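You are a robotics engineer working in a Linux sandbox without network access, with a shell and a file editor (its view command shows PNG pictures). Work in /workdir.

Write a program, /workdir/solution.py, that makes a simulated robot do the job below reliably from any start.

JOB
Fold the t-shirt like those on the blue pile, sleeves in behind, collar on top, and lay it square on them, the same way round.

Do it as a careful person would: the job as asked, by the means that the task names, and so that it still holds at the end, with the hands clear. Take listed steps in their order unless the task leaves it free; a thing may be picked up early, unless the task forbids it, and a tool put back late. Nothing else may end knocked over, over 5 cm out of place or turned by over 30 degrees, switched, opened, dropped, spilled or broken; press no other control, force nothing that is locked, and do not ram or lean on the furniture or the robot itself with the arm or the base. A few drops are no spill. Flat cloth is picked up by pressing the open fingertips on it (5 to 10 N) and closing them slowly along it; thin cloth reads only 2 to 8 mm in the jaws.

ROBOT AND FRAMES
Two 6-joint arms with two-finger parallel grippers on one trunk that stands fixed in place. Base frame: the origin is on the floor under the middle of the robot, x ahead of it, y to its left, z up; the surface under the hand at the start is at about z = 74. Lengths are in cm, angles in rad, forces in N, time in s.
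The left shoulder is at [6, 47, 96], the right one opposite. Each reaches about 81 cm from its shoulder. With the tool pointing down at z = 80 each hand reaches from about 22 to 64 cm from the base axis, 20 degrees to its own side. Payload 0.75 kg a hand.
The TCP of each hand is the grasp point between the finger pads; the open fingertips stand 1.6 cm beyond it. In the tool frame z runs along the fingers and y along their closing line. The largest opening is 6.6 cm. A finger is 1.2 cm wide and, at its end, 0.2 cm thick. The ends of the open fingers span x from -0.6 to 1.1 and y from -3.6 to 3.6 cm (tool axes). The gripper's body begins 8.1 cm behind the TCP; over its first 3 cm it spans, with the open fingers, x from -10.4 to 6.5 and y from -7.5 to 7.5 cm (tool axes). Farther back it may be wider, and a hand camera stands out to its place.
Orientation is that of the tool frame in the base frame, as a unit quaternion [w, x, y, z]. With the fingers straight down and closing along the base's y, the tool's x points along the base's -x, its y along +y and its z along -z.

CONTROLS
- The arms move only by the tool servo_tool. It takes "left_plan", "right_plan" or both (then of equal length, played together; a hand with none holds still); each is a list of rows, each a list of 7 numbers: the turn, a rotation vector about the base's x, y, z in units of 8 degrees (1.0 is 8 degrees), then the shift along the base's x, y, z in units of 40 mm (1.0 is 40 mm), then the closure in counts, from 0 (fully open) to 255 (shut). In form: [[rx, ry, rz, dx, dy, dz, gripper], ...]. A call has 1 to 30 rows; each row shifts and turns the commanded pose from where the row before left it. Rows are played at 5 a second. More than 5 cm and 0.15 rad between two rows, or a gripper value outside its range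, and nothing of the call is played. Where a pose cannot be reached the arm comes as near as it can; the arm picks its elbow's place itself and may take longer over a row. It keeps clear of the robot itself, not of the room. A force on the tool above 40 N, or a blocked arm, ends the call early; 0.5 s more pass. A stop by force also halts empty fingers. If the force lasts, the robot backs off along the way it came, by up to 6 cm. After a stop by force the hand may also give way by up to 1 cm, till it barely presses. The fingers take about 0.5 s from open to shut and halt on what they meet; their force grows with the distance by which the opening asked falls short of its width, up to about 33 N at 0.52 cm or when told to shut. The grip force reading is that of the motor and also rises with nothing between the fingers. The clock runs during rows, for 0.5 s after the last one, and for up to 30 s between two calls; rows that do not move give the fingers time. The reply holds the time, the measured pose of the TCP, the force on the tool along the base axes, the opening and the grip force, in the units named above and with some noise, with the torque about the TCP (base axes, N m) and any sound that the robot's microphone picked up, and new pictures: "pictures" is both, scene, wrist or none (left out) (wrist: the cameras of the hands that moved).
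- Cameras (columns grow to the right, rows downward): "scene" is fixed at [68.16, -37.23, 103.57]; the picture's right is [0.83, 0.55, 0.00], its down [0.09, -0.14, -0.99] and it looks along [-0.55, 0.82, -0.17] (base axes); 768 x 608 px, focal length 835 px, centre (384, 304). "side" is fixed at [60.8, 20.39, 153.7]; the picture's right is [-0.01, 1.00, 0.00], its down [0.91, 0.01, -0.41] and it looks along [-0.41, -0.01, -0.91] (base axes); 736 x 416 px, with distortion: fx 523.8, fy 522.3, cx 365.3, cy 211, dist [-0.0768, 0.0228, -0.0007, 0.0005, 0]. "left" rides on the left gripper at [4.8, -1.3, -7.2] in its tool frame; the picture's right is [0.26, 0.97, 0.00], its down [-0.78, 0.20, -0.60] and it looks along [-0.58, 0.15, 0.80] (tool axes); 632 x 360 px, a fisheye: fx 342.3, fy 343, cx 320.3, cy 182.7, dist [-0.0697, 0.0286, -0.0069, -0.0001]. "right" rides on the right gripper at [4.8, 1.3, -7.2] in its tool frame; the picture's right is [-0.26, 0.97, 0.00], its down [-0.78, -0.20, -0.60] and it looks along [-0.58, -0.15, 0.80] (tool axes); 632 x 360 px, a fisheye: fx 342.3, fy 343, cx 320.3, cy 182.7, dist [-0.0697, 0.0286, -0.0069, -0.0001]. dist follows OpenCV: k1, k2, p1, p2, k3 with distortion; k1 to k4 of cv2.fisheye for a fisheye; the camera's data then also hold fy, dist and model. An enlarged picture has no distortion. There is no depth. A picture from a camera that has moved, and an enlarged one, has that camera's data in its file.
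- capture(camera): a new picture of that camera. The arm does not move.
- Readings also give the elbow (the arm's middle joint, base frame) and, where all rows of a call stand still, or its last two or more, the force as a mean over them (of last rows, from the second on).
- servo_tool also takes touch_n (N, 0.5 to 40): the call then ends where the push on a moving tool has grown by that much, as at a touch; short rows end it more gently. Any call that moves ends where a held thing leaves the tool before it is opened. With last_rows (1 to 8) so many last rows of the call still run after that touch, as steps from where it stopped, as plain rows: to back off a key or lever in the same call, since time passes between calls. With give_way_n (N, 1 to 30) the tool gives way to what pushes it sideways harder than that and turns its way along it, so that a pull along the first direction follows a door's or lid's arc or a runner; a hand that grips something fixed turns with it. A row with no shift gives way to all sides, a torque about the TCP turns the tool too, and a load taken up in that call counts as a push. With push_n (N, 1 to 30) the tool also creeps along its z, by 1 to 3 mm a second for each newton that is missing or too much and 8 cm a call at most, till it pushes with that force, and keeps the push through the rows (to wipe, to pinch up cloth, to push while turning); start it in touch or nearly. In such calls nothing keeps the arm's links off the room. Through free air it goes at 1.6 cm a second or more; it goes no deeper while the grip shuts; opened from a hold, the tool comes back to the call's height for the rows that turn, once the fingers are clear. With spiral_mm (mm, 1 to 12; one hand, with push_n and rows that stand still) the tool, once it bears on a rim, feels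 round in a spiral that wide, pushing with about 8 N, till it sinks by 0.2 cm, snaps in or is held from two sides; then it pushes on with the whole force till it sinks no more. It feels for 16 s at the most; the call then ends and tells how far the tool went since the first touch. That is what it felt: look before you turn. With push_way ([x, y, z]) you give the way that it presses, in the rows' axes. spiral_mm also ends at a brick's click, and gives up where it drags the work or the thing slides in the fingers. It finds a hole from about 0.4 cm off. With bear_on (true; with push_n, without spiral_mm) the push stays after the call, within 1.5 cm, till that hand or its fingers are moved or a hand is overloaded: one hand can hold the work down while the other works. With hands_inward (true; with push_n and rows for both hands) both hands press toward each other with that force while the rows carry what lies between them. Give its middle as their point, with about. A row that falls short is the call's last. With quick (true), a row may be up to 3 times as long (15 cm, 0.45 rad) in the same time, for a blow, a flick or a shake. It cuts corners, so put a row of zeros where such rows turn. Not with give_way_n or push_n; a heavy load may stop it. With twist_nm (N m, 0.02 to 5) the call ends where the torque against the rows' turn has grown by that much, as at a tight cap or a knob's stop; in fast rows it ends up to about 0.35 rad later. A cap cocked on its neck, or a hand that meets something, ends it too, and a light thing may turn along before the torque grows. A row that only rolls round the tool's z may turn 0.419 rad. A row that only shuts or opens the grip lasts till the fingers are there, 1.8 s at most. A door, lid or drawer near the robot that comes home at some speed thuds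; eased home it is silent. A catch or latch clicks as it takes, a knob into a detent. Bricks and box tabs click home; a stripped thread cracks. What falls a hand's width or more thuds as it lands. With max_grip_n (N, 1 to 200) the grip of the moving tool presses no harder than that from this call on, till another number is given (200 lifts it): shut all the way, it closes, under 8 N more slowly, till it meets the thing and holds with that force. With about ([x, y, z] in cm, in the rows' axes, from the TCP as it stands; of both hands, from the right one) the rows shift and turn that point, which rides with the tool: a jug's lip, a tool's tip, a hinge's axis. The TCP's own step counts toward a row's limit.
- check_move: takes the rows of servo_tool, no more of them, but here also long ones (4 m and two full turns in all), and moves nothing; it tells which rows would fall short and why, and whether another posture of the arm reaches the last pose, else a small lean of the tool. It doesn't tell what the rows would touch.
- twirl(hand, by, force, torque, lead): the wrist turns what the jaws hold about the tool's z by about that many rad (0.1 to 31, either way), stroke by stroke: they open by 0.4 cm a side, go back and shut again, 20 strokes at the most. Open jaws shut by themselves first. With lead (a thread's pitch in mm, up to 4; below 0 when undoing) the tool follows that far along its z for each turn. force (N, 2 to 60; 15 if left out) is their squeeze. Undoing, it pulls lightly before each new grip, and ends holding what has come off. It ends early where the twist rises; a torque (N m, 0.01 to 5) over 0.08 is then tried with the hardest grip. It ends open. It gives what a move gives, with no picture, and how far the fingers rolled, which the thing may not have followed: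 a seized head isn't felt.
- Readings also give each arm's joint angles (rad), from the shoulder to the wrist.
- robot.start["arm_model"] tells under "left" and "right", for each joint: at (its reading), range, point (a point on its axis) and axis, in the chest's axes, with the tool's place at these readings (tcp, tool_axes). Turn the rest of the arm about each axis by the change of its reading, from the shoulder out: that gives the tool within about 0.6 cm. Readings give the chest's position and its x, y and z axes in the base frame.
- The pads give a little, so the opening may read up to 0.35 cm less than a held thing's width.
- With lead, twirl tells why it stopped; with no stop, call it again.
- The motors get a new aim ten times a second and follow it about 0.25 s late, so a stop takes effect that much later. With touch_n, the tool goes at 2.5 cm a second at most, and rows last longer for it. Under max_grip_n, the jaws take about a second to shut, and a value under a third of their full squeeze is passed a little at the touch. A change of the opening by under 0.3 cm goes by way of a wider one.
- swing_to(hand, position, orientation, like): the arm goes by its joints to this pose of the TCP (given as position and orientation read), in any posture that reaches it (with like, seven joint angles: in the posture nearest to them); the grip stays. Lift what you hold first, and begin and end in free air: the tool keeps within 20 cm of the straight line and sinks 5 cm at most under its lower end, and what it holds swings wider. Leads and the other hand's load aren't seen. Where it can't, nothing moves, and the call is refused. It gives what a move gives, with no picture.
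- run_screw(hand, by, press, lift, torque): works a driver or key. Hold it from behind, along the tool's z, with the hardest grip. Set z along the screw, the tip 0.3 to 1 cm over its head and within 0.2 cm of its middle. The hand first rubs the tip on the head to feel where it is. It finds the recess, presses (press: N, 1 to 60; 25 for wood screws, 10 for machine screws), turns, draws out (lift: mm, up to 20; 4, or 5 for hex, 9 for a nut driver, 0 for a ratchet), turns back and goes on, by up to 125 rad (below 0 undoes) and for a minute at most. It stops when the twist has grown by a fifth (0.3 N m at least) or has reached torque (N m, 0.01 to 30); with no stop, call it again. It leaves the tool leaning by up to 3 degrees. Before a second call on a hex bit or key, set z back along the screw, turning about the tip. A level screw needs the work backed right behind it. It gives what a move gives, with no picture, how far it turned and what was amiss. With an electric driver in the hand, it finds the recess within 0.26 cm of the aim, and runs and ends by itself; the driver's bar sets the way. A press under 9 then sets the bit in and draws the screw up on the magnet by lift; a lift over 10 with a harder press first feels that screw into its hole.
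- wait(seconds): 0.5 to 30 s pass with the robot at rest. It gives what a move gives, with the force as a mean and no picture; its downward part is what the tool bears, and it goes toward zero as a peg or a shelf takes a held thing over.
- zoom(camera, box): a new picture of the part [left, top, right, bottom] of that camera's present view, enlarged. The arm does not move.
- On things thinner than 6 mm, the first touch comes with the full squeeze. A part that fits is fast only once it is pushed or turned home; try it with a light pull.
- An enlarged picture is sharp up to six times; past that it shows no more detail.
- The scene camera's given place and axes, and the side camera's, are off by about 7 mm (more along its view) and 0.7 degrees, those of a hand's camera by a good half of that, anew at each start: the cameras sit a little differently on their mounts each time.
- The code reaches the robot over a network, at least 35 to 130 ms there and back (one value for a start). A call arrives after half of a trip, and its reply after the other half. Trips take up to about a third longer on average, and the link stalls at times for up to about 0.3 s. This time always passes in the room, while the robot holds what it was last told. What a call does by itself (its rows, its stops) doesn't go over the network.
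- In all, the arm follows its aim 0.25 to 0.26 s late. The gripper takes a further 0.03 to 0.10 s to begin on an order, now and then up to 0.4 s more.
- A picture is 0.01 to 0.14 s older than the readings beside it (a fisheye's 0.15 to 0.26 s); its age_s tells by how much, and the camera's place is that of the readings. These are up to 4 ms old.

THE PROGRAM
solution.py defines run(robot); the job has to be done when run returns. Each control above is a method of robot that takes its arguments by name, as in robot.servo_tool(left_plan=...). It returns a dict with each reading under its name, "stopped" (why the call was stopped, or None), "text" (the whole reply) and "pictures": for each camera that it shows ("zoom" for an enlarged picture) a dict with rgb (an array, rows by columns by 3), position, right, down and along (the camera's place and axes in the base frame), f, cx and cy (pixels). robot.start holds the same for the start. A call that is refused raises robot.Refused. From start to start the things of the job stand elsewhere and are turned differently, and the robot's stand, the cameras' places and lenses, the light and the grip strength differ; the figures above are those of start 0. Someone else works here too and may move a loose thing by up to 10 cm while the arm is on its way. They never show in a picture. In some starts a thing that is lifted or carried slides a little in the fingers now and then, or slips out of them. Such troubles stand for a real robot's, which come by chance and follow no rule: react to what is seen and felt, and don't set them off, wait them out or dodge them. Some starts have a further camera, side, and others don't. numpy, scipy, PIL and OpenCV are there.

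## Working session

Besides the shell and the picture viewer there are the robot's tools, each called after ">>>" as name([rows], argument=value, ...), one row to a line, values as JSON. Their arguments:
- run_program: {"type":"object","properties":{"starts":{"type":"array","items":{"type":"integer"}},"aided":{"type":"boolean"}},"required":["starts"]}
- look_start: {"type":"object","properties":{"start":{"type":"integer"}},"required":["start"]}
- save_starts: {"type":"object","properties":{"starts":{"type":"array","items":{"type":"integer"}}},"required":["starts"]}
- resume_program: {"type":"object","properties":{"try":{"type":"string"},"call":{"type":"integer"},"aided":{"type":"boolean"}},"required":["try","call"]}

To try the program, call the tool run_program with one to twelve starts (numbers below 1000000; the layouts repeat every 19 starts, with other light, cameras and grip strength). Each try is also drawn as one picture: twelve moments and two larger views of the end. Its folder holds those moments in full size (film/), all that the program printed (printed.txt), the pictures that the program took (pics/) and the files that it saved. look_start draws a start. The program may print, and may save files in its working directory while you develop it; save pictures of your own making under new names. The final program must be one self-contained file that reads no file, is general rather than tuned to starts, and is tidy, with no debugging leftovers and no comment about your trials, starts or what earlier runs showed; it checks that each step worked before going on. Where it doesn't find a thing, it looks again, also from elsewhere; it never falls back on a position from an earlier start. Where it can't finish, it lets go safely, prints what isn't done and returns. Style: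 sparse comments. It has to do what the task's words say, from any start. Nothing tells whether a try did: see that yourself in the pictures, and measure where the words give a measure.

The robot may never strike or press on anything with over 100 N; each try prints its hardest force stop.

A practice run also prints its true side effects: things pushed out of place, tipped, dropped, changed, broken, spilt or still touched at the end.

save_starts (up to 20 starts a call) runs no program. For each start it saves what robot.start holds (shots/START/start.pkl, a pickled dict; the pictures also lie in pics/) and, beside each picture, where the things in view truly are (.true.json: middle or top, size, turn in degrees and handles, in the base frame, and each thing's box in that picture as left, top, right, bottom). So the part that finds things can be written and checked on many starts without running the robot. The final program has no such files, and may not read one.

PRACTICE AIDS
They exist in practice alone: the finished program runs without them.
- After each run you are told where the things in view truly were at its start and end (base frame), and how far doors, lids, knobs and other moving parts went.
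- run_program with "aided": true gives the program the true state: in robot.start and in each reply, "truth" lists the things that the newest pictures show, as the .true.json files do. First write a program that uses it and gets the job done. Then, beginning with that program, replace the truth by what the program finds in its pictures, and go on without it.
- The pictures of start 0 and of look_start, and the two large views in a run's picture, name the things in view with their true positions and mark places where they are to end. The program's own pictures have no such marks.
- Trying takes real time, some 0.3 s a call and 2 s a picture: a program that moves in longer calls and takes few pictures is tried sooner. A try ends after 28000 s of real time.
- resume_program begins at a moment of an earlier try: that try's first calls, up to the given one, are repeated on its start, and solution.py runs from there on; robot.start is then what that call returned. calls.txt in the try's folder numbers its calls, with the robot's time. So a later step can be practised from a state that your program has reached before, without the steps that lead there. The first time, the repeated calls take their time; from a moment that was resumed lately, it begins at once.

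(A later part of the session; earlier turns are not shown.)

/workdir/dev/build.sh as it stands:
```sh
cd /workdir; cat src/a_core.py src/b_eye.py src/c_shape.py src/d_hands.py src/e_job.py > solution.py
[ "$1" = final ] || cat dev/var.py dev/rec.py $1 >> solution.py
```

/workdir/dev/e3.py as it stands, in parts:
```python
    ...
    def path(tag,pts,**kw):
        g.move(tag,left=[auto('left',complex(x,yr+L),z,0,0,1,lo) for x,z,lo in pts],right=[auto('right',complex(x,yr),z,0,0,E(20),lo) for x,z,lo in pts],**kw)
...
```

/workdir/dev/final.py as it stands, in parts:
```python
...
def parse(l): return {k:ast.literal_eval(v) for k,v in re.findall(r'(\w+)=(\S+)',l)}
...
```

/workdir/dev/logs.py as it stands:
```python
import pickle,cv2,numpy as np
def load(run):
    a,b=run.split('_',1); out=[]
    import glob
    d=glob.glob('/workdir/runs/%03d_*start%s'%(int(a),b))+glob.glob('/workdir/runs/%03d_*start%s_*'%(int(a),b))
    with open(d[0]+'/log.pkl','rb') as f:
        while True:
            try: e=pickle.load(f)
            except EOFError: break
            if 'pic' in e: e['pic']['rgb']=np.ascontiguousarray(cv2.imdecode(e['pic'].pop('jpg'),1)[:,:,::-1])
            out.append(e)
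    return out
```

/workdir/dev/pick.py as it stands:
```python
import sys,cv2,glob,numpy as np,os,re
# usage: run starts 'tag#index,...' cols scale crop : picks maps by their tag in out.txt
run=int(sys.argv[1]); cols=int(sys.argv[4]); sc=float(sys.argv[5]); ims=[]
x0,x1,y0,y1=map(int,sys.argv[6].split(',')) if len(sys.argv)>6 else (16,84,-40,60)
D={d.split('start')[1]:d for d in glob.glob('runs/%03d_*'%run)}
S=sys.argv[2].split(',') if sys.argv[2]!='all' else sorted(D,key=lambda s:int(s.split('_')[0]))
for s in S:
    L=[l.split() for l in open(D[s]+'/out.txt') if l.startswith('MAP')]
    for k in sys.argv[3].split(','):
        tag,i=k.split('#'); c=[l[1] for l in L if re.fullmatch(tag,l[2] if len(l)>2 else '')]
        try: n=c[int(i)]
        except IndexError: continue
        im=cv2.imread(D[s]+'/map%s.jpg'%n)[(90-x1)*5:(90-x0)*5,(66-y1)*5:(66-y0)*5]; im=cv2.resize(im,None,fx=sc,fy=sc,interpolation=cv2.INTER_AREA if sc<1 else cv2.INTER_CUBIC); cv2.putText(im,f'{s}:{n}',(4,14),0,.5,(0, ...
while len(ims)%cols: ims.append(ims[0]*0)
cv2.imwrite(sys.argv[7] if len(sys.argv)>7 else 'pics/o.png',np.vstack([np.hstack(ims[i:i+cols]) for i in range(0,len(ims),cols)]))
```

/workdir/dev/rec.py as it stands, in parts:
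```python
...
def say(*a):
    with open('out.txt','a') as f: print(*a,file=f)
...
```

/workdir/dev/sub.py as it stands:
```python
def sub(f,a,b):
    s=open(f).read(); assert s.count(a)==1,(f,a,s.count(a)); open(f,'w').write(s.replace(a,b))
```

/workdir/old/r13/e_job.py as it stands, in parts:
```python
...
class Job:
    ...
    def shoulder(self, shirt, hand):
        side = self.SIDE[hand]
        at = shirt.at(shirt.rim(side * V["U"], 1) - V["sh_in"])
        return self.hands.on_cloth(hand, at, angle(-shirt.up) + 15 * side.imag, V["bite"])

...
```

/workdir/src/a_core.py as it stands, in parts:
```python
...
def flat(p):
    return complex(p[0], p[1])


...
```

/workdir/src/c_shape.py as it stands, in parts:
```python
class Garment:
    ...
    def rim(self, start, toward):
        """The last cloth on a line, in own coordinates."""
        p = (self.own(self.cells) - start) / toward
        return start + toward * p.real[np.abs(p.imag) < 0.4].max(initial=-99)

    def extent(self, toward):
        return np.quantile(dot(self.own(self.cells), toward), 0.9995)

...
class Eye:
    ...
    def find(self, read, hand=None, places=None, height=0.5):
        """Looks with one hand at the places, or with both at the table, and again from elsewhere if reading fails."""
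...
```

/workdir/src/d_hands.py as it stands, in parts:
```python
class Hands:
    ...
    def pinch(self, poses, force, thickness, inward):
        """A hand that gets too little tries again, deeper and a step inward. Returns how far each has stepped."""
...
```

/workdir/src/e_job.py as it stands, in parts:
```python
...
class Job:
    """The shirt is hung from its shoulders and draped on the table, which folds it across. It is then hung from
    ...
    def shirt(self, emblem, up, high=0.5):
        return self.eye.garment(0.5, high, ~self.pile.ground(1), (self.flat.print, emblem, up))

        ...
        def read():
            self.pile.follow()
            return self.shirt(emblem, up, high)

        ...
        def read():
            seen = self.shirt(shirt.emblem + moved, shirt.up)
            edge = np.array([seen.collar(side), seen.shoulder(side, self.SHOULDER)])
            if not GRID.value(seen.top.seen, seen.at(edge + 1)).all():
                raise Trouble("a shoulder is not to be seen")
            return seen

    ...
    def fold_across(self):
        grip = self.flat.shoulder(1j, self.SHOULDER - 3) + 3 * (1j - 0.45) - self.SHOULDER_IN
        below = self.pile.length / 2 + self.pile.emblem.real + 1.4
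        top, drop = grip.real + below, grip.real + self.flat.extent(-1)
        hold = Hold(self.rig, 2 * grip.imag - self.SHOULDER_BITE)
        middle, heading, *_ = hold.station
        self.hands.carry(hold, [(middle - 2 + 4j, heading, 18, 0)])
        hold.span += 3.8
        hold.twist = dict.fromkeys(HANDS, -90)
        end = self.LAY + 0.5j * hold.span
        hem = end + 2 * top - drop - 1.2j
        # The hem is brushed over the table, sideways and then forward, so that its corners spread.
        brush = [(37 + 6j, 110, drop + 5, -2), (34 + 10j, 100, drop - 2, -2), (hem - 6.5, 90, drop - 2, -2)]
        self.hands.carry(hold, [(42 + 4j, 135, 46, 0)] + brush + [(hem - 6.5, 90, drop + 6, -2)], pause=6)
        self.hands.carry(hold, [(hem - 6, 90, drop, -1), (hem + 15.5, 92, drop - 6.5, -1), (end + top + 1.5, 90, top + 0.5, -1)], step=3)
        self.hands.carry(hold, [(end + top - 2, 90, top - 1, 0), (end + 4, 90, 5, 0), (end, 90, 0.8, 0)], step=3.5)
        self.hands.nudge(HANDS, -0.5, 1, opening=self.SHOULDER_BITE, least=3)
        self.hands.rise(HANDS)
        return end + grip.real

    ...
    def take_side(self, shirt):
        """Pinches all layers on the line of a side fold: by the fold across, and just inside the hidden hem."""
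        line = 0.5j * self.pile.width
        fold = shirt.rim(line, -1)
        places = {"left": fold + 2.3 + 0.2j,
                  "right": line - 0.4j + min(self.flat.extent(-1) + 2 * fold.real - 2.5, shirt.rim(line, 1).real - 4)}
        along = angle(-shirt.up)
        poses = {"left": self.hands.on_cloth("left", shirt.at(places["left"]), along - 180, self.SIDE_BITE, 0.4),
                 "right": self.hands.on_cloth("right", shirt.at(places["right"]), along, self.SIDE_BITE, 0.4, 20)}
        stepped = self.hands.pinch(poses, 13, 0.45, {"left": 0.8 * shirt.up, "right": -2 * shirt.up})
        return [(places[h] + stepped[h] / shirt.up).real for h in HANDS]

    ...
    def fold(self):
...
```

```bash
cd /workdir && cat > /tmp/t.py <<'E'
import pickle,glob,sys
for R in ('016','017','021'):
  for d in sorted(glob.glob(f'runs/{R}_*')):
    last={}
    with open(d+'/log.pkl','rb') as f:
        while True:
            try: r=pickle.load(f)
            except EOFError: break
            for t in r.get('truth') or []: last[t['name']+str(t.get('centre',[0,0,0])[2]>76)]=t
    w=[t for k,t in last.items() if 'work' in k]
    print(d,[{k:v for k,v in t.items() if k in('size','top_z','centre')} for t in w])
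print(last)
E
python /tmp/t.py
```

```text
runs/016_start100 [{'centre': [45.9, 23.4, 74.9], 'top_z': 77.7}, {'centre': [42.7, -40.4, 79.2], 'top_z': 83.8}]
runs/016_start102 [{'centre': [45.7, 23.0, 75.0], 'top_z': 78.1}, {'centre': [46.1, -43.0, 79.0], 'top_z': 81.9}]
runs/016_start104 [{'centre': [44.1, 24.2, 74.9], 'top_z': 78.4}, {'centre': [56.0, 23.5, 84.7], 'top_z': 105.1}]
runs/016_start108 [{'centre': [45.2, 22.5, 74.9], 'top_z': 78.1}, {'centre': [42.5, -42.5, 79.1], 'top_z': 82.2}]
runs/016_start109 [{'centre': [43.7, 22.0, 74.9], 'top_z': 77.5}, {'centre': [44.4, -45.1, 79.1], 'top_z': 82.1}]
runs/016_start112 [{'centre': [45.0, 23.2, 74.8], 'top_z': 77.5}, {'centre': [41.0, -44.9, 79.1], 'top_z': 83.1}]
runs/016_start113 [{'centre': [44.0, 22.5, 74.9], 'top_z': 77.7}, {'centre': [41.2, -40.7, 79.0], 'top_z': 81.6}]
runs/016_start95 [{'centre': [45.5, 23.8, 74.8], 'top_z': 78.0}, {'centre': [43.7, -40.7, 78.9], 'top_z': 81.7}]
runs/016_start96 [{'centre': [44.2, 24.1, 74.9], 'top_z': 78.9}, {'centre': [57.1, 25.2, 85.1], 'top_z': 105.5}]
runs/016_start97 [{'centre': [44.8, 12.4, 74.7], 'top_z': 78.1}, {'centre': [29.9, 22.9, 90.5], 'top_z': 124.2}]
runs/016_start98 [{'centre': [45.2, 22.7, 74.8], 'top_z': 78.3}, {'centre': [39.6, -42.7, 79.0], 'top_z': 81.5}]
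runs/016_start99 [{'centre': [44.9, 23.5, 74.9], 'top_z': 77.9}, {'centre': [42.4, -42.8, 79.2], 'top_z': 81.8}]
runs/017_start114 [{'centre': [45.7, 23.0, 74.9], 'top_z': 77.7}, {'centre': [44.0, -41.5, 79.1], 'top_z': 81.5}]
runs/017_start115 [{'centre': [45.2, 22.8, 74.8], 'top_z': 77.8}, {'centre': [49.5, -41.8, 78.9], 'top_z': 82.4}]
runs/017_start116 [{'centre': [45.2, 23.5, 74.9], 'top_z': 77.6}, {'centre': [46.9, -40.5, 79.0], 'top_z': 81.9}]
runs/017_start117 [{'centre': [45.0, 22.0, 75.0], 'top_z': 78.0}, {'centre': [40.6, -43.9, 79.1], 'top_z': 81.7}]
runs/017_start119 [{'centre': [44.8, 23.6, 74.9], 'top_z': 78.3}, {'centre': [57.0, 24.0, 84.7], 'top_z': 104.2}]
runs/017_start120 [{'centre': [45.3, 24.1, 74.9], 'top_z': 78.1}, {'centre': [51.2, -44.1, 79.0], 'top_z': 81.4}]
runs/017_start122 [{'centre': [45.0, 23.6, 74.9], 'top_z': 78.3}, {'centre': [40.0, -42.1, 78.9], 'top_z': 81.6}]
runs/017_start123 [{'centre': [44.3, 22.1, 75.0], 'top_z': 78.7}, {'centre': [43.7, -44.4, 79.0], 'top_z': 81.8}]
runs/017_start127 [{'centre': [44.8, 23.1, 74.9], 'top_z': 78.2}, {'centre': [41.9, -42.8, 79.0], 'top_z': 81.4}]
runs/017_start129 [{'centre': [44.7, 24.3, 75.0], 'top_z': 79.4}, {'centre': [57.3, 24.8, 84.7], 'top_z': 104.8}]
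runs/017_start130 [{'centre': [45.1, 23.7, 74.9], 'top_z': 77.3}, {'centre': [47.7, -43.7, 78.9], 'top_z': 81.9}]
runs/017_start132 [{'centre': [45.1, 22.0, 75.0], 'top_z': 78.2}, {'centre': [41.0, -39.3, 79.0], 'top_z': 82.6}]
runs/021_start133 [{'centre': [46.3, 22.5, 74.8], 'top_z': 77.3}, {'centre': [41.6, -41.6, 79.0], 'top_z': 81.2}]
runs/021_start135 [{'centre': [45.3, 23.1, 74.9], 'top_z': 77.9}, {'centre': [48.0, -39.0, 79.1], 'top_z': 82.0}]
runs/021_start137 [{'centre': [46.3, 22.2, 74.9], 'top_z': 78.6}, {'centre': [44.1, -42.9, 79.1], 'top_z': 81.7}]
runs/021_start140 [{'centre': [46.8, 23.3, 74.8], 'top_z': 77.6}, {'centre': [47.3, -45.7, 79.0], 'top_z': 81.3}]
runs/021_start143 [{'centre': [44.3, 23.2, 74.9], 'top_z': 78.4}, {'centre': [39.5, -44.0, 79.1], 'top_z': 84.0}]
runs/021_start144 [{'centre': [45.8, 23.5, 74.9], 'top_z': 77.7}, {'centre': [43.0, -40.5, 79.1], 'top_z': 82.1}]
runs/021_start145 [{'centre': [46.8, 21.9, 74.9], 'top_z': 77.7}, {'centre': [44.3, -46.2, 78.8], 'top_z': 81.8}]
runs/021_start146 [{'centre': [46.4, 23.2, 74.9], 'top_z': 77.6}, {'centre': [41.4, -43.5, 78.9], 'top_z': 81.2}]
runs/021_start147 [{'centre': [45.2, 21.6, 74.8], 'top_z': 78.0}, {'centre': [44.3, -45.2, 79.0], 'top_z': 81.6}]
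runs/021_start150 [{'centre': [44.8, 22.5, 74.9], 'top_z': 77.7}, {'centre': [42.4, -47.2, 79.0], 'top_z': 81.8}]
runs/021_start155 [{'centre': [46.7, 23.3, 74.9], 'top_z': 77.4}, {'centre': [40.0, -42.3, 79.0], 'top_z': 81.4}]
runs/021_start161 [{'centre': [46.5, 22.8, 74.9], 'top_z': 77.8}, {'centre': [42.8, -44.0, 78.6], 'top_z': 81.3}]
{'blue work t-shirtFalse': {'name': 'blue work t-shirt', 'centre': [46.5, 22.8, 74.9], 'corners': [[64.0, 44.7, 75.5], [31.1, 42.6, 75.7], [28.5, 7.8, 76.2], [59.7, 3.7, 76.0]], 'top_z': 77.8, 'own_corners': [[33.7, 2.5, 74.2], [35.1, 43.7, 74.2], [45.2, 44.0, 75.0], [45.7, -0.6, 74.5]], 'lies_open': 0.44, 'neck': [27.1, 22.6, 74.2]}, 'folded blue t-shirtTrue': {'name': 'folded blue t-shirt', 'centre': [46.4, -44.8, 76.9], 'size': [28.6, 37.2, 2.0], 'yaw': -65.0, 'tilt': 0, 'foot_top_z': [76.0, 77.9]}, 'folded blue t-shirtFalse': {'name': 'folded blue t-shirt', 'centre': [46.4, -45.2, 74.9], 'size': [28.6, 37.2, 2.0], 'yaw': -67.0, 'tilt': 0, 'foot_top_z': [73.6, 76.2]}, 'blue work t-shirtTrue': {'name': 'blue work t-shirt', 'centre': [42.8, -44.0, 78.6], 'corners': [[64.4, -50.7, 78.7], [54.4, -24.2, 77.3], [23.9, -35.6, 76.8], [32.1, -64.2, 79.8]], 'top_z': 81.3, 'own_corners': [[52.5, -33.7, 78.1], [52.9, -43.2, 78.6], [42.2, -44.2, 78.0], [50.8, -40.8, 78.6]], 'lies_open': 0.31, 'neck': [61.1, -38.0, 78.1]}, 'yellow cartonFalse': {'name': 'yellow carton', 'centre': [44.5, -79.5, 74.9], 'size': [5.8, 3.6, 1.8], 'yaw': -86.0, 'tilt': 0, 'foot_top_z': [74.0, 75.8]}}
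```

View /tmp/half.png

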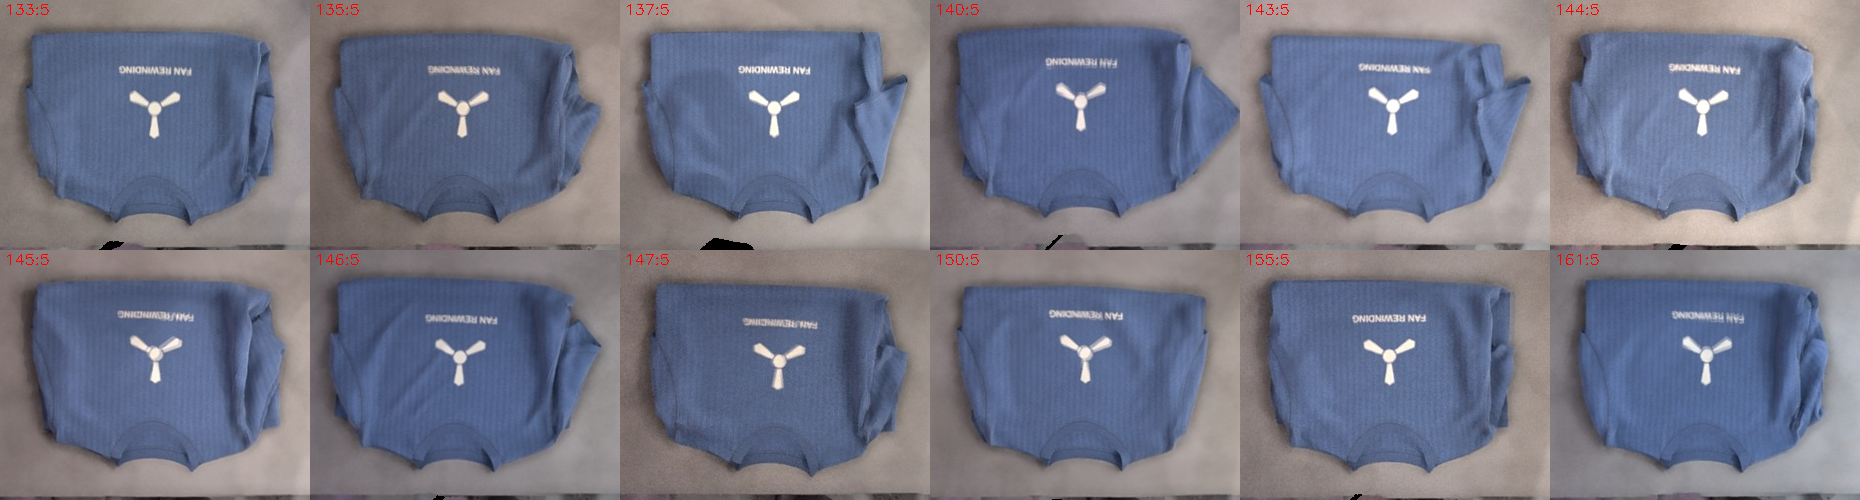

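```bash
cd /workdir && python dev/pick.py 17 all 'look_at_half.*#0' 6 1.0 18,68,-8,54 /tmp/half17.png; python dev/packet.py 17; cp /tmp/packet.png /tmp/packet17.png
```

```text
(no output)
```

View /tmp/half17.png

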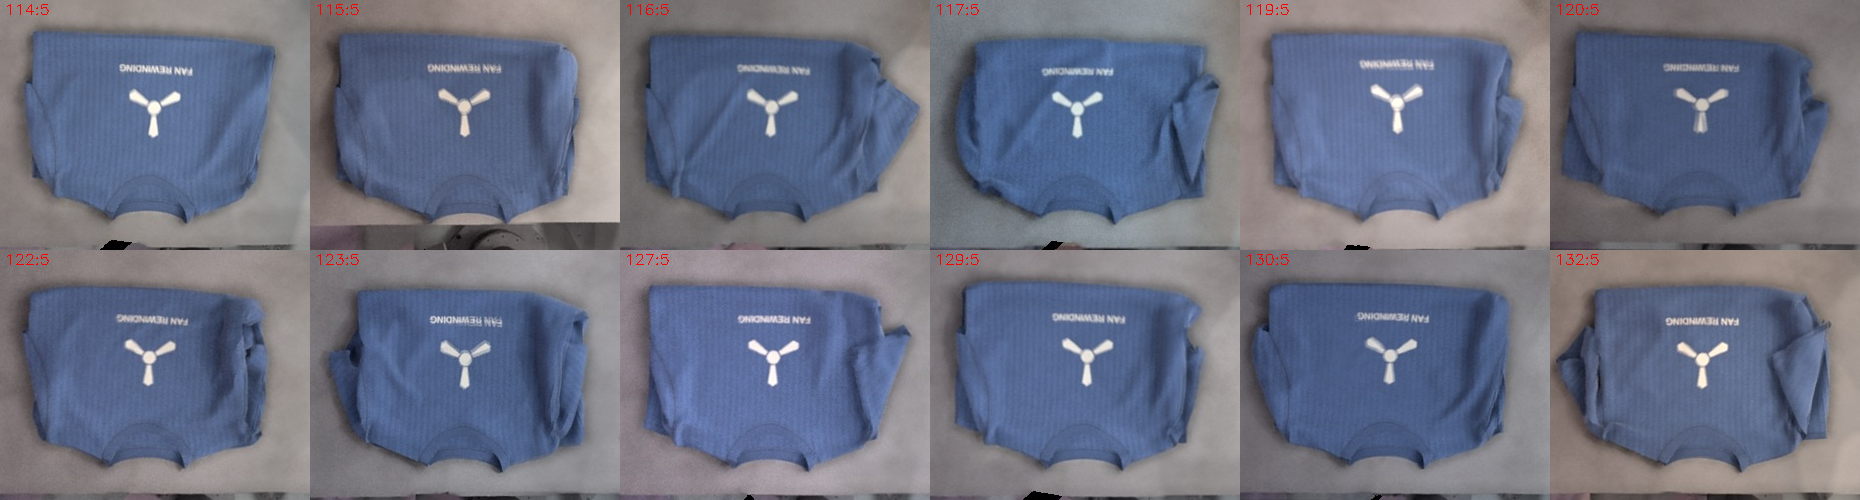

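```bash
cd /workdir && python - <<'E'
import sys; sys.path.insert(0,'dev')
from sub import sub
f='src/e_job.py'
sub(f,"self.pile.emblem.real + 1.4","self.pile.emblem.real + 0.5")
sub(f,"hem = end + 2 * top - drop - 1.2j","hem = end + 2 * top - drop")
sub(f,'''        fold = shirt.rim(line, -1)
        places = {"left": fold + 2.3 + 0.2j,
                  "right": line - 0.4j + min(self.flat.extent(-1) + 2 * fold.real - 2.5, shirt.rim(line, 1).real - 4)}
''','''        fold, shoulder = shirt.rim(line, -1), shirt.rim(line, 1)
        hem = self.flat.extent(-1) + 2 * fold.real
        places = {"left": fold + 2.3 + 0.2j, "right": shoulder - np.clip(shoulder.real - hem + 2.5, 4, 6.5) - 0.4j}
''')
E
grep -h 'tip \|HALF' runs/017_start114/out.txt runs/021_start133/out.txt runs/021_start146/out.txt| cut -c1-200; grep -h 'take_side.pinch.shut\|seen look_at_half' runs/021_start133/out.txt runs/017_start114/out.txt runs/017_start120/out.txt| cut -c1-200
cat >> dev/rec.py <<'E'
_ts=Job.take_side
def take_side(self,shirt):
    line=0.5j*self.pile.width; fold,sh=shirt.rim(line,-1),shirt.rim(line,1)
    r=_ts(self,shirt); say('SIDE fold %.1f shoulder %.1f hem %.1f pinch'%(fold.real,sh.real,self.flat.extent(-1)+2*fold.real),np.round(r,1)); return r
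Job.take_side=take_side
E
sh dev/build.sh dev/dry.py; python dev/fake.py 17_127 21_133 >/dev/null 2>&1; grep 'SIDE\|TROUBLE\|Error' /tmp/f/out.txt | head
```

```text
   tip (2.4-6.7j) extent 22.7 44.2
   tip None extent 22.4 43.7
   HALF below 14.3 skew 0.8 print -2.3 axis -2.0 collar [22.2+7.4j 22. -7.4j] emblem 0.2j hems [11.5+20.5j 14.4-24.4j]
   HALF below 14.2 skew 0.4 print -2.3 axis -1.9 collar [22.1+7.4j 22. -7.4j] emblem 0.1j hems [11.6+20.4j 14.3-24.6j]
   tip (2.1-7.2j) extent 22.7 44.0
   tip None extent 22.2 43.4
   HALF below 15.0 skew 0.3 print -0.8 axis -0.2 collar [22.7+7.4j 22.2-7.4j] emblem 0.1j hems [13.4+23.5j 12.6-22.9j]
   HALF below 15.0 skew 0.4 print -0.8 axis -0.2 collar [22.6+7.5j 22. -7.5j] emblem 0.1j hems [13.3+23.5j 12.5-22.8j]
   tip (1.9-7.4j) extent 22.8 43.8
   tip None extent 22.2 43.4
   HALF below 15.3 skew -0.6 print -2.3 axis -1.8 collar [22.2+7.4j 22.2-7.4j] emblem -0.1j hems [13.9+22.2j 12.8-24.3j]
   HALF below 15.4 skew -0.7 print -2.3 axis -1.7 collar [22.2+7.4j 22.1-7.4j] emblem -0.1j hems [13.9+22.1j 12.8-24.3j]
   seen look_at_half.survey.find.follow.follow.top_shirt (40.3-40.4j) ang -12.5 score 0.99
   seen look_at_half.survey.find.shirt (46.2+23j) ang 179.2 score 0.96
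   seen look_at_half.survey.find.follow.follow.top_shirt (44.8-19.2j) ang -60.5 score 0.99
   seen look_at_half.survey.find.shirt (46.1+23j) ang 179.2 score 0.96
144 fold_sides.take_side.pinch.shut t=166/1585 l p=[59.   8.   0.4] yaw=-177 ln=24 err=[ 0.2 -0.3  1.1] F=[ 2. -3. 10.] op=0.78
144 fold_sides.take_side.pinch.shut t=166/1585 r p=[36.7  9.4  0.6] yaw=13 ln=26 err=[0.5 0.  1.1] F=[-2. -8.  8.] op=0.62
   seen look_at_half.survey.find.follow.top_shirt (40.2-40.6j) ang -14.0 score 0.99
   seen look_at_half.survey.find.shirt (46.3+23j) ang 177.8 score 0.97
   seen look_at_half.survey.find.follow.top_shirt (43.6-19.1j) ang -63.7 score 0.98
   seen look_at_half.survey.find.shirt (46.3+23j) ang 177.8 score 0.97
170 fold_sides.take_side.pinch.shut t=190/1024 l p=[58.4  7.6  0.4] yaw=-179 ln=21 err=[ 0.4 -0.4  1.8] F=[ 6. -6. 13.] op=0.75
170 fold_sides.take_side.pinch.shut t=190/1024 r p=[34.7 10.3  0.7] yaw=5 ln=32 err=[ 0.8 -0.6  1.5] F=[ 3.  6. 10.] op=0.75
   seen look_at_half.survey.find.follow.top_shirt (47.3-45j) ang -7.4 score 0.99
   seen look_at_half.survey.find.shirt (46.7+23.5j) ang 179.2 score 0.97
   seen look_at_half.survey.find.follow.top_shirt (46.4-19.4j) ang -64.7 score 0.98
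   seen look_at_half.survey.find.shirt (46.7+23.5j) ang 179.2 score 0.97
143 fold_sides.take_side.pinch.shut t=149/973 l p=[57.5  7.5  1. ] yaw=-188 ln=23 err=[ 0.3 -0.5  1.7] F=[ 5. -5. 13.] op=0.75
143 fold_sides.take_side.pinch.shut t=149/973 r p=[32.  10.9  0.5] yaw=0 ln=28 err=[0.2 0.3 1.8] F=[ 1.  7. 12.] op=0.75
SIDE fold -12.7 shoulder 20.9 hem 17.4 pinch [-10.4  14.9]
SIDE fold -12.7 shoulder 20.9 hem 17.0 pinch [-10.4  14.5]
```

```bash
cd /workdir && cat > dev/side.py <<'E'
import sys,glob,re,subprocess,numpy as np
rows=[]
for R in sys.argv[1:]:
    fin={l.split()[0]:l for l in subprocess.getoutput('python dev/final.py '+R).split('\n') if ' laid ' in l}
    for d in glob.glob('runs/%03d_*'%int(R)):
        s=d.split('start')[1]; t=open(d+'/out.txt').read()
        if s not in fin: continue
        e=re.findall(r'seen look_at_half\S*find.shirt \((\S+)\) ang (\S+)',t)[-1]; em=complex(e[0])
        h=re.findall(r'HALF below (\S+) skew (\S+) print \S+ axis (\S+).*hems \[ *([-\d.]+)',t)[-1]; up=-np.exp(1j*np.radians(float(h[2])))
        p=re.findall(r'take_side.pinch.shut \S+ r p=\[ *(\S+) +(\S+) .*op=(\S+)',t)[-1]
        own=(complex(float(p[0]),float(p[1]))-em)/up
        c=[tuple(map(float,x)) for x in re.findall(r'\(([-\d.]+),([-\d.]+)\)',fin[s].split('own')[0])]
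        rows.append((own.real,s,own.imag,h[3],h[0],p[2],c[4][0]-(c[0][0]+c[3][0])/2,re.search(r' z(\S+) top (\S+)',fin[s]).groups()))
for r in sorted(rows): print('a %.1f  %s l %.1f hem %s below %s op %s neck-corners %.1f'%r[:7],r[7])
E
python dev/side.py 15 16 17 21
```

```text
a 9.3  161 l 14.1 hem 11.9 below 14.7 op 0.88 neck-corners 0.9 ('0.2', '3.8')
a 9.4  133 l 13.6 hem 13.3 below 15.0 op 0.62 neck-corners -2.8 ('0.5', '3.5')
a 9.6  137 l 12.7 hem 10.4 below 15.2 op 0.86 neck-corners -1.3 ('1.1', '3.8')
a 9.7  146 l 13.3 hem 13.9 below 15.4 op 0.61 neck-corners -2.7 ('0.2', '3.8')
a 9.9  147 l 13.2 hem 13.3 below 14.7 op 0.76 neck-corners -1.1 ('0.2', '3.5')
a 10.4  92 l 12.0 hem 14.1 below 14.6 op 0.67 neck-corners 1.2 ('0.2', '4.5')
a 10.6  140 l 13.5 hem 15.1 below 14.5 op 0.65 neck-corners 1.3 ('0.2', '3.4')
a 10.8  155 l 13.3 hem 13.9 below 14.9 op 0.59 neck-corners 1.5 ('0.2', '3.8')
a 10.9  135 l 13.1 hem 12.7 below 14.6 op 0.78 neck-corners -0.0 ('0.2', '4.2')
a 11.1  144 l 12.9 hem 14.6 below 14.1 op 0.46 neck-corners 1.3 ('0.2', '4.3')
a 11.2  132 l 13.6 hem 15.4 below 14.2 op 0.71 neck-corners 1.1 ('0.2', '4.7')
a 11.2  114 l 13.1 hem 11.6 below 14.2 op 0.75 neck-corners 0.8 ('0.2', '3.7')
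a 11.3  88 l 12.6 hem 11.8 below 14.3 op 0.75 neck-corners 1.1 ('0.2', '4.5')
a 11.6  145 l 12.4 hem 14.2 below 14.2 op 0.78 neck-corners 1.1 ('0.2', '3.7')
a 11.9  98 l 12.5 hem 15. below 13.9 op 0.64 neck-corners 1.1 ('0.2', '3.4')
a 12.0  91 l 13.1 hem 14.1 below 14.2 op 0.66 neck-corners 1.6 ('0.2', '3.8')
a 12.1  116 l 13.0 hem 16.2 below 13.9 op 0.79 neck-corners 0.9 ('0.2', '3.9')
a 12.1  85 l 14.0 hem 12.7 below 14.5 op 0.46 neck-corners 1.2 ('0.2', '5.2')
a 12.1  82 l 11.8 hem 9.1 below 13.9 op 0.67 neck-corners 1.4 ('0.2', '4.0')
a 12.2  86 l 12.3 hem 10.6 below 13.8 op 0.74 neck-corners 1.1 ('0.2', '3.9')
a 12.2  80 l 13.5 hem 11.1 below 12.9 op 0.61 neck-corners 1.2 ('0.2', '6.5')
a 12.5  123 l 14.5 hem 15.8 below 13.6 op 0.66 neck-corners 0.9 ('0.2', '3.9')
a 12.5  127 l 13.5 hem 15.8 below 13.9 op 0.62 neck-corners 1.1 ('0.2', '4.3')
a 12.6  130 l 13.1 hem 14.9 below 13.8 op 0.67 neck-corners 1.2 ('0.2', '3.8')
a 12.6  117 l 13.2 hem 16. below 14.1 op 0.66 neck-corners 1.1 ('0.2', '3.8')
a 12.7  108 l 13.5 hem 16.4 below 14.2 op 0.67 neck-corners 1.0 ('0.2', '4.2')
a 12.7  84 l 12.8 hem 11.9 below 12.2 op 0.46 neck-corners 1.0 ('0.2', '4.8')
a 12.8  76 l 13.7 hem 16.3 below 14.0 op 0.7 neck-corners 1.1 ('0.2', '6.1')
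a 13.0  102 l 13.4 hem 15.4 below 12.8 op 0.68 neck-corners 0.3 ('0.2', '4.2')
a 13.1  100 l 12.9 hem 13.4 below 13.2 op 0.84 neck-corners 0.8 ('0.2', '6.0')
a 13.3  122 l 13.7 hem 14.8 below 13.8 op 0.7 neck-corners 0.7 ('0.2', '3.5')
a 13.6  95 l 13.9 hem 15.9 below 13.6 op 0.76 neck-corners 1.2 ('0.2', '3.7')
a 13.6  87 l 13.7 hem 17.5 below 13.6 op 0.67 neck-corners 0.9 ('0.2', '4.4')
a 13.8  115 l 14.3 hem 17.2 below 13.8 op 0.71 neck-corners 1.7 ('0.2', '4.5')
a 13.9  109 l 12.5 hem 15.6 below 12.6 op 0.77 neck-corners 0.3 ('0.2', '4.3')
a 14.0  99 l 12.6 hem 13.5 below 12.6 op 0.48 neck-corners 1.1 ('0.2', '3.8')
a 14.2  120 l 13.2 hem 17.8 below 13.3 op 0.75 neck-corners 0.5 ('0.2', '3.5')
a 14.4  143 l 12.9 hem 8. below 13.2 op 0.76 neck-corners 1.7 ('0.2', '6.2')
a 14.5  78 l 13.8 hem 17.1 below 13.0 op 0.45 neck-corners 0.9 ('0.2', '4.7')
a 14.5  112 l 13.0 hem 17.1 below 12.6 op 0.87 neck-corners 0.8 ('0.4', '5.3')
a 14.6  113 l 13.5 hem 12.1 below 13.3 op 0.69 neck-corners 1.3 ('0.2', '3.8')
a 14.9  150 l 13.3 hem 11. below 13.1 op 0.71 neck-corners 0.8 ('0.2', '3.6')
a 15.2  81 l 13.6 hem 17.6 below 13.4 op 0.57 neck-corners 1.7 ('0.5', '6.0')
```

```bash
cd /workdir && sed -i 's/hem + 2.5, 4, 6.5)/hem + 2.5, 4, 7.5)/' src/e_job.py && sh dev/build.sh && python -c "import ast;ast.parse(open('solution.py').read())"
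```

```text
(no output)
```

>>> run_program(starts=[171,172,174,175,176,177,179,181,184,186,187,189], aided=true)

```text
start 171: the program ran to its end; ended at 248 s after 222 calls; force stops 0; side effects: none; picture: runs/022_start171/film.png
truly, at the start (base frame, cm): blue work t-shirt middle [47.1, 19.2, 74.7], its own corners (two of the hem, then the upper outer ends) [[48.1, 29.9, 76.7], [31.4, 47.9, 74.2], [40.4, 10.3, 77.1], [58.8, -0.5, 76.2]], the middle of its top edge [42.9, -10.5, 74.2], 67% lying open
truly, at the end (base frame, cm): blue work t-shirt middle [42.2, -42.3, 79.0], its own corners (two of the hem, then the upper outer ends) [[54.8, -40.0, 78.0], [51.5, -46.4, 78.9], [46.8, -40.3, 78.0], [42.4, -39.8, 78.9]], the middle of its top edge [61.5, -45.9, 78.1], 32% lying open; folded blue t-shirt middle [44.9, -43.0, 76.9], turned -100.0 degrees
truly, parts that move: mailer left inner wall turns from 90 (shut) to 0 (open) degrees: -0 at the start, -0 to -0 on the way, -0 at the end; mailer left wall top turns from 90 (shut) to 0 (open) degrees: -0 at the start, -0 to -0 on the way, -0 at the end; mailer left outer wall turns from 90 (shut) to 0 (open) degrees: -0 at the start, -0 to -0 on the way, -0 at the end; mailer left front ear turns from 90 (shut) to 0 (open) degrees: -0 at the start, -0 to -0 on the way, -0 at the end; mailer left back ear turns from 90 (shut) to 0 (open) degrees: 0 at the start, 0 to 0 on the way, 0 at the end; mailer front wall turns from 90 (shut) to 0 (open) degrees: 0 at the start, 0 to 0 on the way, 0 at the end; mailer left lid wing turns from 90 (shut) to 0 (open) degrees: 0 at the start, 0 to 0 on the way, 0 at the end

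start 172: the program ran to its end; ended at 249 s after 212 calls; force stops 0; side effects: none; picture: runs/022_start172/film.png
truly, at the start (base frame, cm): blue work t-shirt middle [51.6, 13.2, 74.7], its own corners (two of the hem, then the upper outer ends) [[51.1, 23.9, 76.7], [31.9, 39.3, 74.2], [46.3, 3.5, 77.1], [66.1, -4.6, 76.2]], the middle of its top edge [51.7, -16.8, 74.2], 67% lying open
truly, at the end (base frame, cm): blue work t-shirt middle [49.1, -42.6, 79.2], its own corners (two of the hem, then the upper outer ends) [[64.4, -38.4, 78.1], [51.5, -45.3, 80.4], [51.6, -38.6, 78.3], [55.7, -45.8, 80.0]], the middle of its top edge [69.2, -45.4, 78.1], 31% lying open; folded blue t-shirt middle [51.8, -42.5, 76.9], turned -99.0 degrees
truly, parts that move: mailer left inner wall turns from 90 (shut) to 0 (open) degrees: -0 at the start, -0 to -0 on the way, -0 at the end; mailer left wall top turns from 90 (shut) to 0 (open) degrees: -0 at the start, -0 to -0 on the way, -0 at the end; mailer left outer wall turns from 90 (shut) to 0 (open) degrees: -0 at the start, -0 to -0 on the way, -0 at the end; mailer left front ear turns from 90 (shut) to 0 (open) degrees: -0 at the start, -0 to -0 on the way, -0 at the end; mailer left lid wing turns from 90 (shut) to 0 (open) degrees: 0 at the start, 0 to 0 on the way, 0 at the end

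start 174: the program ran to its end; ended at 252 s after 220 calls; force stops 0; side effects: none; picture: runs/022_start174/film.png
truly, at the start (base frame, cm): blue work t-shirt middle [51.9, 12.0, 74.7], its own corners (two of the hem, then the upper outer ends) [[50.5, 22.6, 76.7], [30.2, 36.4, 74.2], [47.4, 1.9, 77.1], [67.8, -4.5, 76.2]], the middle of its top edge [54.6, -17.9, 74.2], 67% lying open
truly, at the end (base frame, cm): blue work t-shirt middle [39.2, -45.5, 78.9], its own corners (two of the hem, then the upper outer ends) [[55.0, -40.8, 78.1], [47.8, -46.4, 78.1], [42.7, -41.8, 78.0], [41.8, -46.5, 80.0]], the middle of its top edge [58.6, -46.8, 78.1], 31% lying open; folded blue t-shirt middle [42.4, -45.4, 76.9], turned -97.0 degrees
truly, parts that move: mailer left inner wall turns from 90 (shut) to 0 (open) degrees: -0 at the start, -0 to -0 on the way, -0 at the end; mailer left wall top turns from 90 (shut) to 0 (open) degrees: -0 at the start, -0 to -0 on the way, -0 at the end; mailer left outer wall turns from 90 (shut) to 0 (open) degrees: -0 at the start, -0 to -0 on the way, -0 at the end; mailer left front ear turns from 90 (shut) to 0 (open) degrees: -0 at the start, -0 to -0 on the way, -0 at the end

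start 175: the program ran to its end; ended at 261 s after 232 calls; force stops 0; side effects: none; picture: runs/022_start175/film.png
truly, at the start (base frame, cm): blue work t-shirt middle [41.7, 17.2, 74.7], its own corners (two of the hem, then the upper outer ends) [[41.6, 27.9, 76.7], [23.0, 43.9, 74.2], [36.1, 7.6, 77.1], [55.6, -1.1, 76.2]], the middle of its top edge [40.9, -12.9, 74.2], 67% lying open
truly, at the end (base frame, cm): blue work t-shirt middle [44.8, -41.1, 79.0], its own corners (two of the hem, then the upper outer ends) [[57.3, -35.9, 78.2], [56.1, -43.8, 78.3], [47.1, -38.8, 78.0], [48.6, -42.0, 79.2]], the middle of its top edge [64.0, -40.3, 78.1], 31% lying open; folded blue t-shirt middle [46.1, -40.4, 76.9], turned -90.0 degrees; folded blue t-shirt middle [46.3, -41.2, 74.9], turned -93.0 degrees
truly, parts that move: mailer left inner wall turns from 90 (shut) to 0 (open) degrees: -0 at the start, -0 to -0 on the way, -0 at the end; mailer left wall top turns from 90 (shut) to 0 (open) degrees: -0 at the start, -0 to -0 on the way, -0 at the end; mailer left outer wall turns from 90 (shut) to 0 (open) degrees: -0 at the start, -0 to -0 on the way, -0 at the end; mailer left front ear turns from 90 (shut) to 0 (open) degrees: -0 at the start, -0 to -0 on the way, -0 at the end; mailer tuck flap turns from 90 (shut) to 0 (open) degrees: -0 at the start, -0 to -0 on the way, -0 at the end; mailer front wall turns from 90 (shut) to 0 (open) degrees: 0 at the start, 0 to 0 on the way, 0 at the end

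start 176: the program ran to its end; ended at 255 s after 219 calls; force stops 0; side effects: none; picture: runs/022_start176/film.png
truly, at the start (base frame, cm): blue work t-shirt middle [47.8, 11.4, 74.7], its own corners (two of the hem, then the upper outer ends) [[49.0, 22.1, 76.7], [32.5, 40.2, 74.2], [41.1, 2.6, 77.1], [59.4, -8.4, 76.2]], the middle of its top edge [43.3, -18.3, 74.2], 67% lying open
truly, at the end (base frame, cm): blue work t-shirt middle [47.5, 21.5, 74.8], its own corners (two of the hem, then the upper outer ends) [[40.0, -3.0, 74.2], [32.2, 42.7, 74.2], [41.8, 43.0, 74.5], [50.4, 6.6, 77.3]], the middle of its top edge [28.4, 17.3, 74.2], 48% lying open; folded blue t-shirt middle [45.4, -41.9, 76.9], turned -102.0 degrees
truly, parts that move: mailer left inner wall turns from 90 (shut) to 0 (open) degrees: -0 at the start, -0 to -0 on the way, -0 at the end; mailer left outer wall turns from 90 (shut) to 0 (open) degrees: -0 at the start, -0 to -0 on the way, -0 at the end; mailer left front ear turns from 90 (shut) to 0 (open) degrees: -0 at the start, -0 to -0 on the way, -0 at the end; mailer left lid wing turns from 90 (shut) to 0 (open) degrees: 0 at the start, 0 to 0 on the way, 0 at the end
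Not done: folding the shirt onto the pile; the shirt slipped out of a hand.

start 177: the program ran to its end; ended at 245 s after 217 calls; force stops 0; side effects: none; picture: runs/022_start177/film.png
truly, at the start (base frame, cm): blue work t-shirt middle [50.5, 10.0, 74.7], its own corners (two of the hem, then the upper outer ends) [[50.5, 20.7, 76.7], [32.2, 37.0, 74.2], [44.7, 0.5, 77.1], [64.0, -8.6, 76.2]], the middle of its top edge [49.1, -20.0, 74.2], 67% lying open
truly, at the end (base frame, cm): blue work t-shirt middle [50.6, -46.1, 79.0], its own corners (two of the hem, then the upper outer ends) [[64.6, -41.1, 78.1], [62.9, -50.9, 78.0], [54.3, -42.2, 78.0], [56.9, -50.2, 78.8]], the middle of its top edge [68.2, -47.2, 78.1], 29% lying open; folded blue t-shirt middle [53.1, -46.3, 76.9], turned -96.0 degrees; folded blue t-shirt middle [53.8, -47.2, 74.9], turned -98.0 degrees
truly, parts that move: mailer left inner wall turns from 90 (shut) to 0 (open) degrees: -0 at the start, -0 to -0 on the way, -0 at the end; mailer left wall top turns from 90 (shut) to 0 (open) degrees: -0 at the start, -0 to -0 on the way, -0 at the end; mailer left outer wall turns from 90 (shut) to 0 (open) degrees: -0 at the start, -0 to -0 on the way, -0 at the end; mailer left back ear turns from 90 (shut) to 0 (open) degrees: 0 at the start, 0 to 0 on the way, 0 at the end; mailer left lid wing turns from 90 (shut) to 0 (open) degrees: 0 at the start, 0 to 0 on the way, 0 at the end; mailer left front ear turns from 90 (shut) to 0 (open) degrees: -0 at the start, -0 to -0 on the way, -0 at the end; mailer back wall turns from 90 (shut) to 0 (open) degrees: -0 at the start, -0 to -0 on the way, -0 at the end

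start 179: the program ran to its end; ended at 281 s after 236 calls; force stops 0; side effects: none; picture: runs/022_start179/film.png
truly, at the start (base frame, cm): blue work t-shirt middle [49.6, 12.6, 74.7], its own corners (two of the hem, then the upper outer ends) [[48.9, 23.3, 76.7], [29.5, 38.3, 74.2], [44.5, 2.8, 77.1], [64.4, -4.9, 76.2]], the middle of its top edge [50.3, -17.4, 74.2], 67% lying open
truly, at the end (base frame, cm): blue work t-shirt middle [40.1, -43.4, 79.1], its own corners (two of the hem, then the upper outer ends) [[54.0, -35.1, 79.2], [48.0, -42.4, 78.6], [42.2, -41.2, 78.0], [46.0, -44.4, 80.0]], the middle of its top edge [58.8, -46.5, 78.1], 30% lying open; folded blue t-shirt middle [43.1, -44.1, 76.9], turned -99.0 degrees
truly, parts that move: mailer left inner wall turns from 90 (shut) to 0 (open) degrees: -0 at the start, -0 to -0 on the way, -0 at the end

start 181: the program ran to its end; ended at 248 s after 226 calls; force stops 0; side effects: none; picture: runs/022_start181/film.png
truly, at the start (base frame, cm): blue work t-shirt middle [44.3, 10.8, 74.7], its own corners (two of the hem, then the upper outer ends) [[43.9, 21.5, 76.7], [25.1, 37.2, 74.2], [38.8, 1.1, 77.1], [58.4, -7.3, 76.2]], the middle of its top edge [43.9, -19.3, 74.2], 67% lying open
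truly, at the end (base frame, cm): blue work t-shirt middle [39.8, -43.7, 78.9], its own corners (two of the hem, then the upper outer ends) [[53.8, -31.9, 78.1], [49.3, -43.3, 78.1], [41.3, -40.8, 78.0], [46.1, -45.1, 79.3]], the middle of its top edge [58.9, -41.7, 78.1], 31% lying open; folded blue t-shirt middle [41.9, -44.2, 76.9], turned -84.0 degrees; folded blue t-shirt middle [41.5, -43.2, 74.9], turned -89.0 degrees
truly, parts that move: mailer left inner wall turns from 90 (shut) to 0 (open) degrees: -0 at the start, -0 to -0 on the way, -0 at the end; mailer left outer wall turns from 90 (shut) to 0 (open) degrees: -0 at the start, -0 to -0 on the way, -0 at the end; mailer left front ear turns from 90 (shut) to 0 (open) degrees: -0 at the start, -0 to -0 on the way, -0 at the end; mailer left wall top turns from 90 (shut) to 0 (open) degrees: -0 at the start, -0 to -0 on the way, -0 at the end

start 184: the program ran to its end; ended at 270 s after 240 calls; force stops 0; side effects: none; picture: runs/022_start184/film.png
truly, at the start (base frame, cm): blue work t-shirt middle [45.2, 13.7, 74.7], its own corners (two of the hem, then the upper outer ends) [[44.3, 24.4, 76.7], [24.6, 39.0, 74.2], [40.3, 3.8, 77.1], [60.4, -3.5, 76.2]], the middle of its top edge [46.6, -16.3, 74.2], 67% lying open
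truly, at the end (base frame, cm): blue work t-shirt middle [42.1, -43.4, 78.9], its own corners (two of the hem, then the upper outer ends) [[54.0, -32.6, 79.3], [49.5, -40.0, 78.3], [43.9, -39.0, 78.0], [46.7, -41.8, 79.8]], the middle of its top edge [60.4, -44.8, 78.1], 31% lying open
truly, parts that move: mailer left inner wall turns from 90 (shut) to 0 (open) degrees: -0 at the start, -0 to -0 on the way, -0 at the end; mailer left outer wall turns from 90 (shut) to 0 (open) degrees: -0 at the start, -0 to -0 on the way, -0 at the end; mailer left front ear turns from 90 (shut) to 0 (open) degrees: -0 at the start, -0 to -0 on the way, -0 at the end; mailer left lid wing turns from 90 (shut) to 0 (open) degrees: 0 at the start, 0 to 0 on the way, 0 at the end; mailer front wall turns from 90 (shut) to 0 (open) degrees: 0 at the start, 0 to 0 on the way, 0 at the end; mailer lid turns from 90 (shut) to 0 (open) degrees: -0 at the start, -0 to -0 on the way, -0 at the end

start 186: the program ran to its end; ended at 280 s after 222 calls; force stops 0; side effects: none; picture: runs/022_start186/film.png
truly, at the start (base frame, cm): blue work t-shirt middle [47.8, 13.0, 74.7], its own corners (two of the hem, then the upper outer ends) [[46.4, 23.6, 76.7], [25.9, 37.3, 74.2], [43.4, 2.8, 77.1], [63.8, -3.5, 76.2]], the middle of its top edge [50.6, -16.9, 74.2], 67% lying open
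truly, at the end (base frame, cm): blue work t-shirt middle [41.3, -48.6, 78.9], its own corners (two of the hem, then the upper outer ends) [[53.5, -34.1, 78.1], [49.7, -46.8, 78.5], [45.3, -42.7, 78.0], [48.4, -46.2, 79.3]], the middle of its top edge [60.0, -45.5, 78.1], 31% lying open
truly, parts that move: mailer left inner wall turns from 90 (shut) to 0 (open) degrees: -0 at the start, -0 to -0 on the way, -0 at the end; mailer left front ear turns from 90 (shut) to 0 (open) degrees: -0 at the start, -0 to -0 on the way, -0 at the end

start 187: the program ran to its end; ended at 267 s after 222 calls; force stops 0; side effects: none; picture: runs/022_start187/film.png
truly, at the start (base frame, cm): blue work t-shirt middle [46.4, 13.5, 74.7], its own corners (two of the hem, then the upper outer ends) [[45.2, 24.2, 76.7], [25.1, 38.3, 74.2], [41.7, 3.5, 77.1], [62.0, -3.3, 76.2]], the middle of its top edge [48.5, -16.4, 74.2], 68% lying open
truly, at the end (base frame, cm): blue work t-shirt middle [49.4, -44.2, 79.1], its own corners (two of the hem, then the upper outer ends) [[61.2, -37.8, 78.1], [59.1, -43.9, 79.1], [51.8, -40.4, 78.0], [56.7, -42.2, 79.1]], the middle of its top edge [68.3, -41.1, 78.1], 32% lying open
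truly, parts that move: mailer left inner wall turns from 90 (shut) to 0 (open) degrees: -0 at the start, -0 to -0 on the way, -0 at the end; mailer left wall top turns from 90 (shut) to 0 (open) degrees: -0 at the start, -0 to -0 on the way, -0 at the end; mailer left outer wall turns from 90 (shut) to 0 (open) degrees: -0 at the start, -0 to -0 on the way, -0 at the end; mailer left front ear turns from 90 (shut) to 0 (open) degrees: -0 at the start, -0 to -0 on the way, -0 at the end

start 189: the program ran to its end; ended at 253 s after 218 calls; force stops 1, the hardest at 40 N; side effects: none; picture: runs/022_start189/film.png
truly, at the start (base frame, cm): blue work t-shirt middle [47.7, 16.0, 74.7], its own corners (two of the hem, then the upper outer ends) [[47.0, 26.7, 76.7], [27.5, 41.7, 74.2], [42.6, 6.2, 77.1], [62.6, -1.5, 76.2]], the middle of its top edge [48.5, -14.0, 74.2], 67% lying open
truly, at the end (base frame, cm): blue work t-shirt middle [40.8, -38.6, 78.9], its own corners (two of the hem, then the upper outer ends) [[53.2, -35.0, 78.1], [52.2, -43.7, 78.3], [45.7, -34.6, 78.0], [47.5, -35.8, 78.7]], the middle of its top edge [59.7, -39.3, 78.1], 31% lying open
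truly, parts that move: mailer left inner wall turns from 90 (shut) to 0 (open) degrees: -0 at the start, -0 to -0 on the way, -0 at the end; mailer left wall top turns from 90 (shut) to 0 (open) degrees: -0 at the start, -0 to -0 on the way, -0 at the end; mailer left outer wall turns from 90 (shut) to 0 (open) degrees: -0 at the start, -0 to -0 on the way, -0 at the end; mailer left front ear turns from 90 (shut) to 0 (open) degrees: -0 at the start, -0 to -0 on the way, -0 at the end; mailer left lid wing turns from 90 (shut) to 0 (open) degrees: 0 at the start, 0 to 0 on the way, 0 at the end; mailer front wall turns from 90 (shut) to 0 (open) degrees: 0 at the start, 0 to 0 on the way, 0 at the end; mailer lid turns from 90 (shut) to 0 (open) degrees: -0 at the start, -0 to -0 on the way, -0 at the end; mailer left back ear turns from 90 (shut) to 0 (open) degrees: 0 at the start, 0 to 0 on the way, 0 at the end
```

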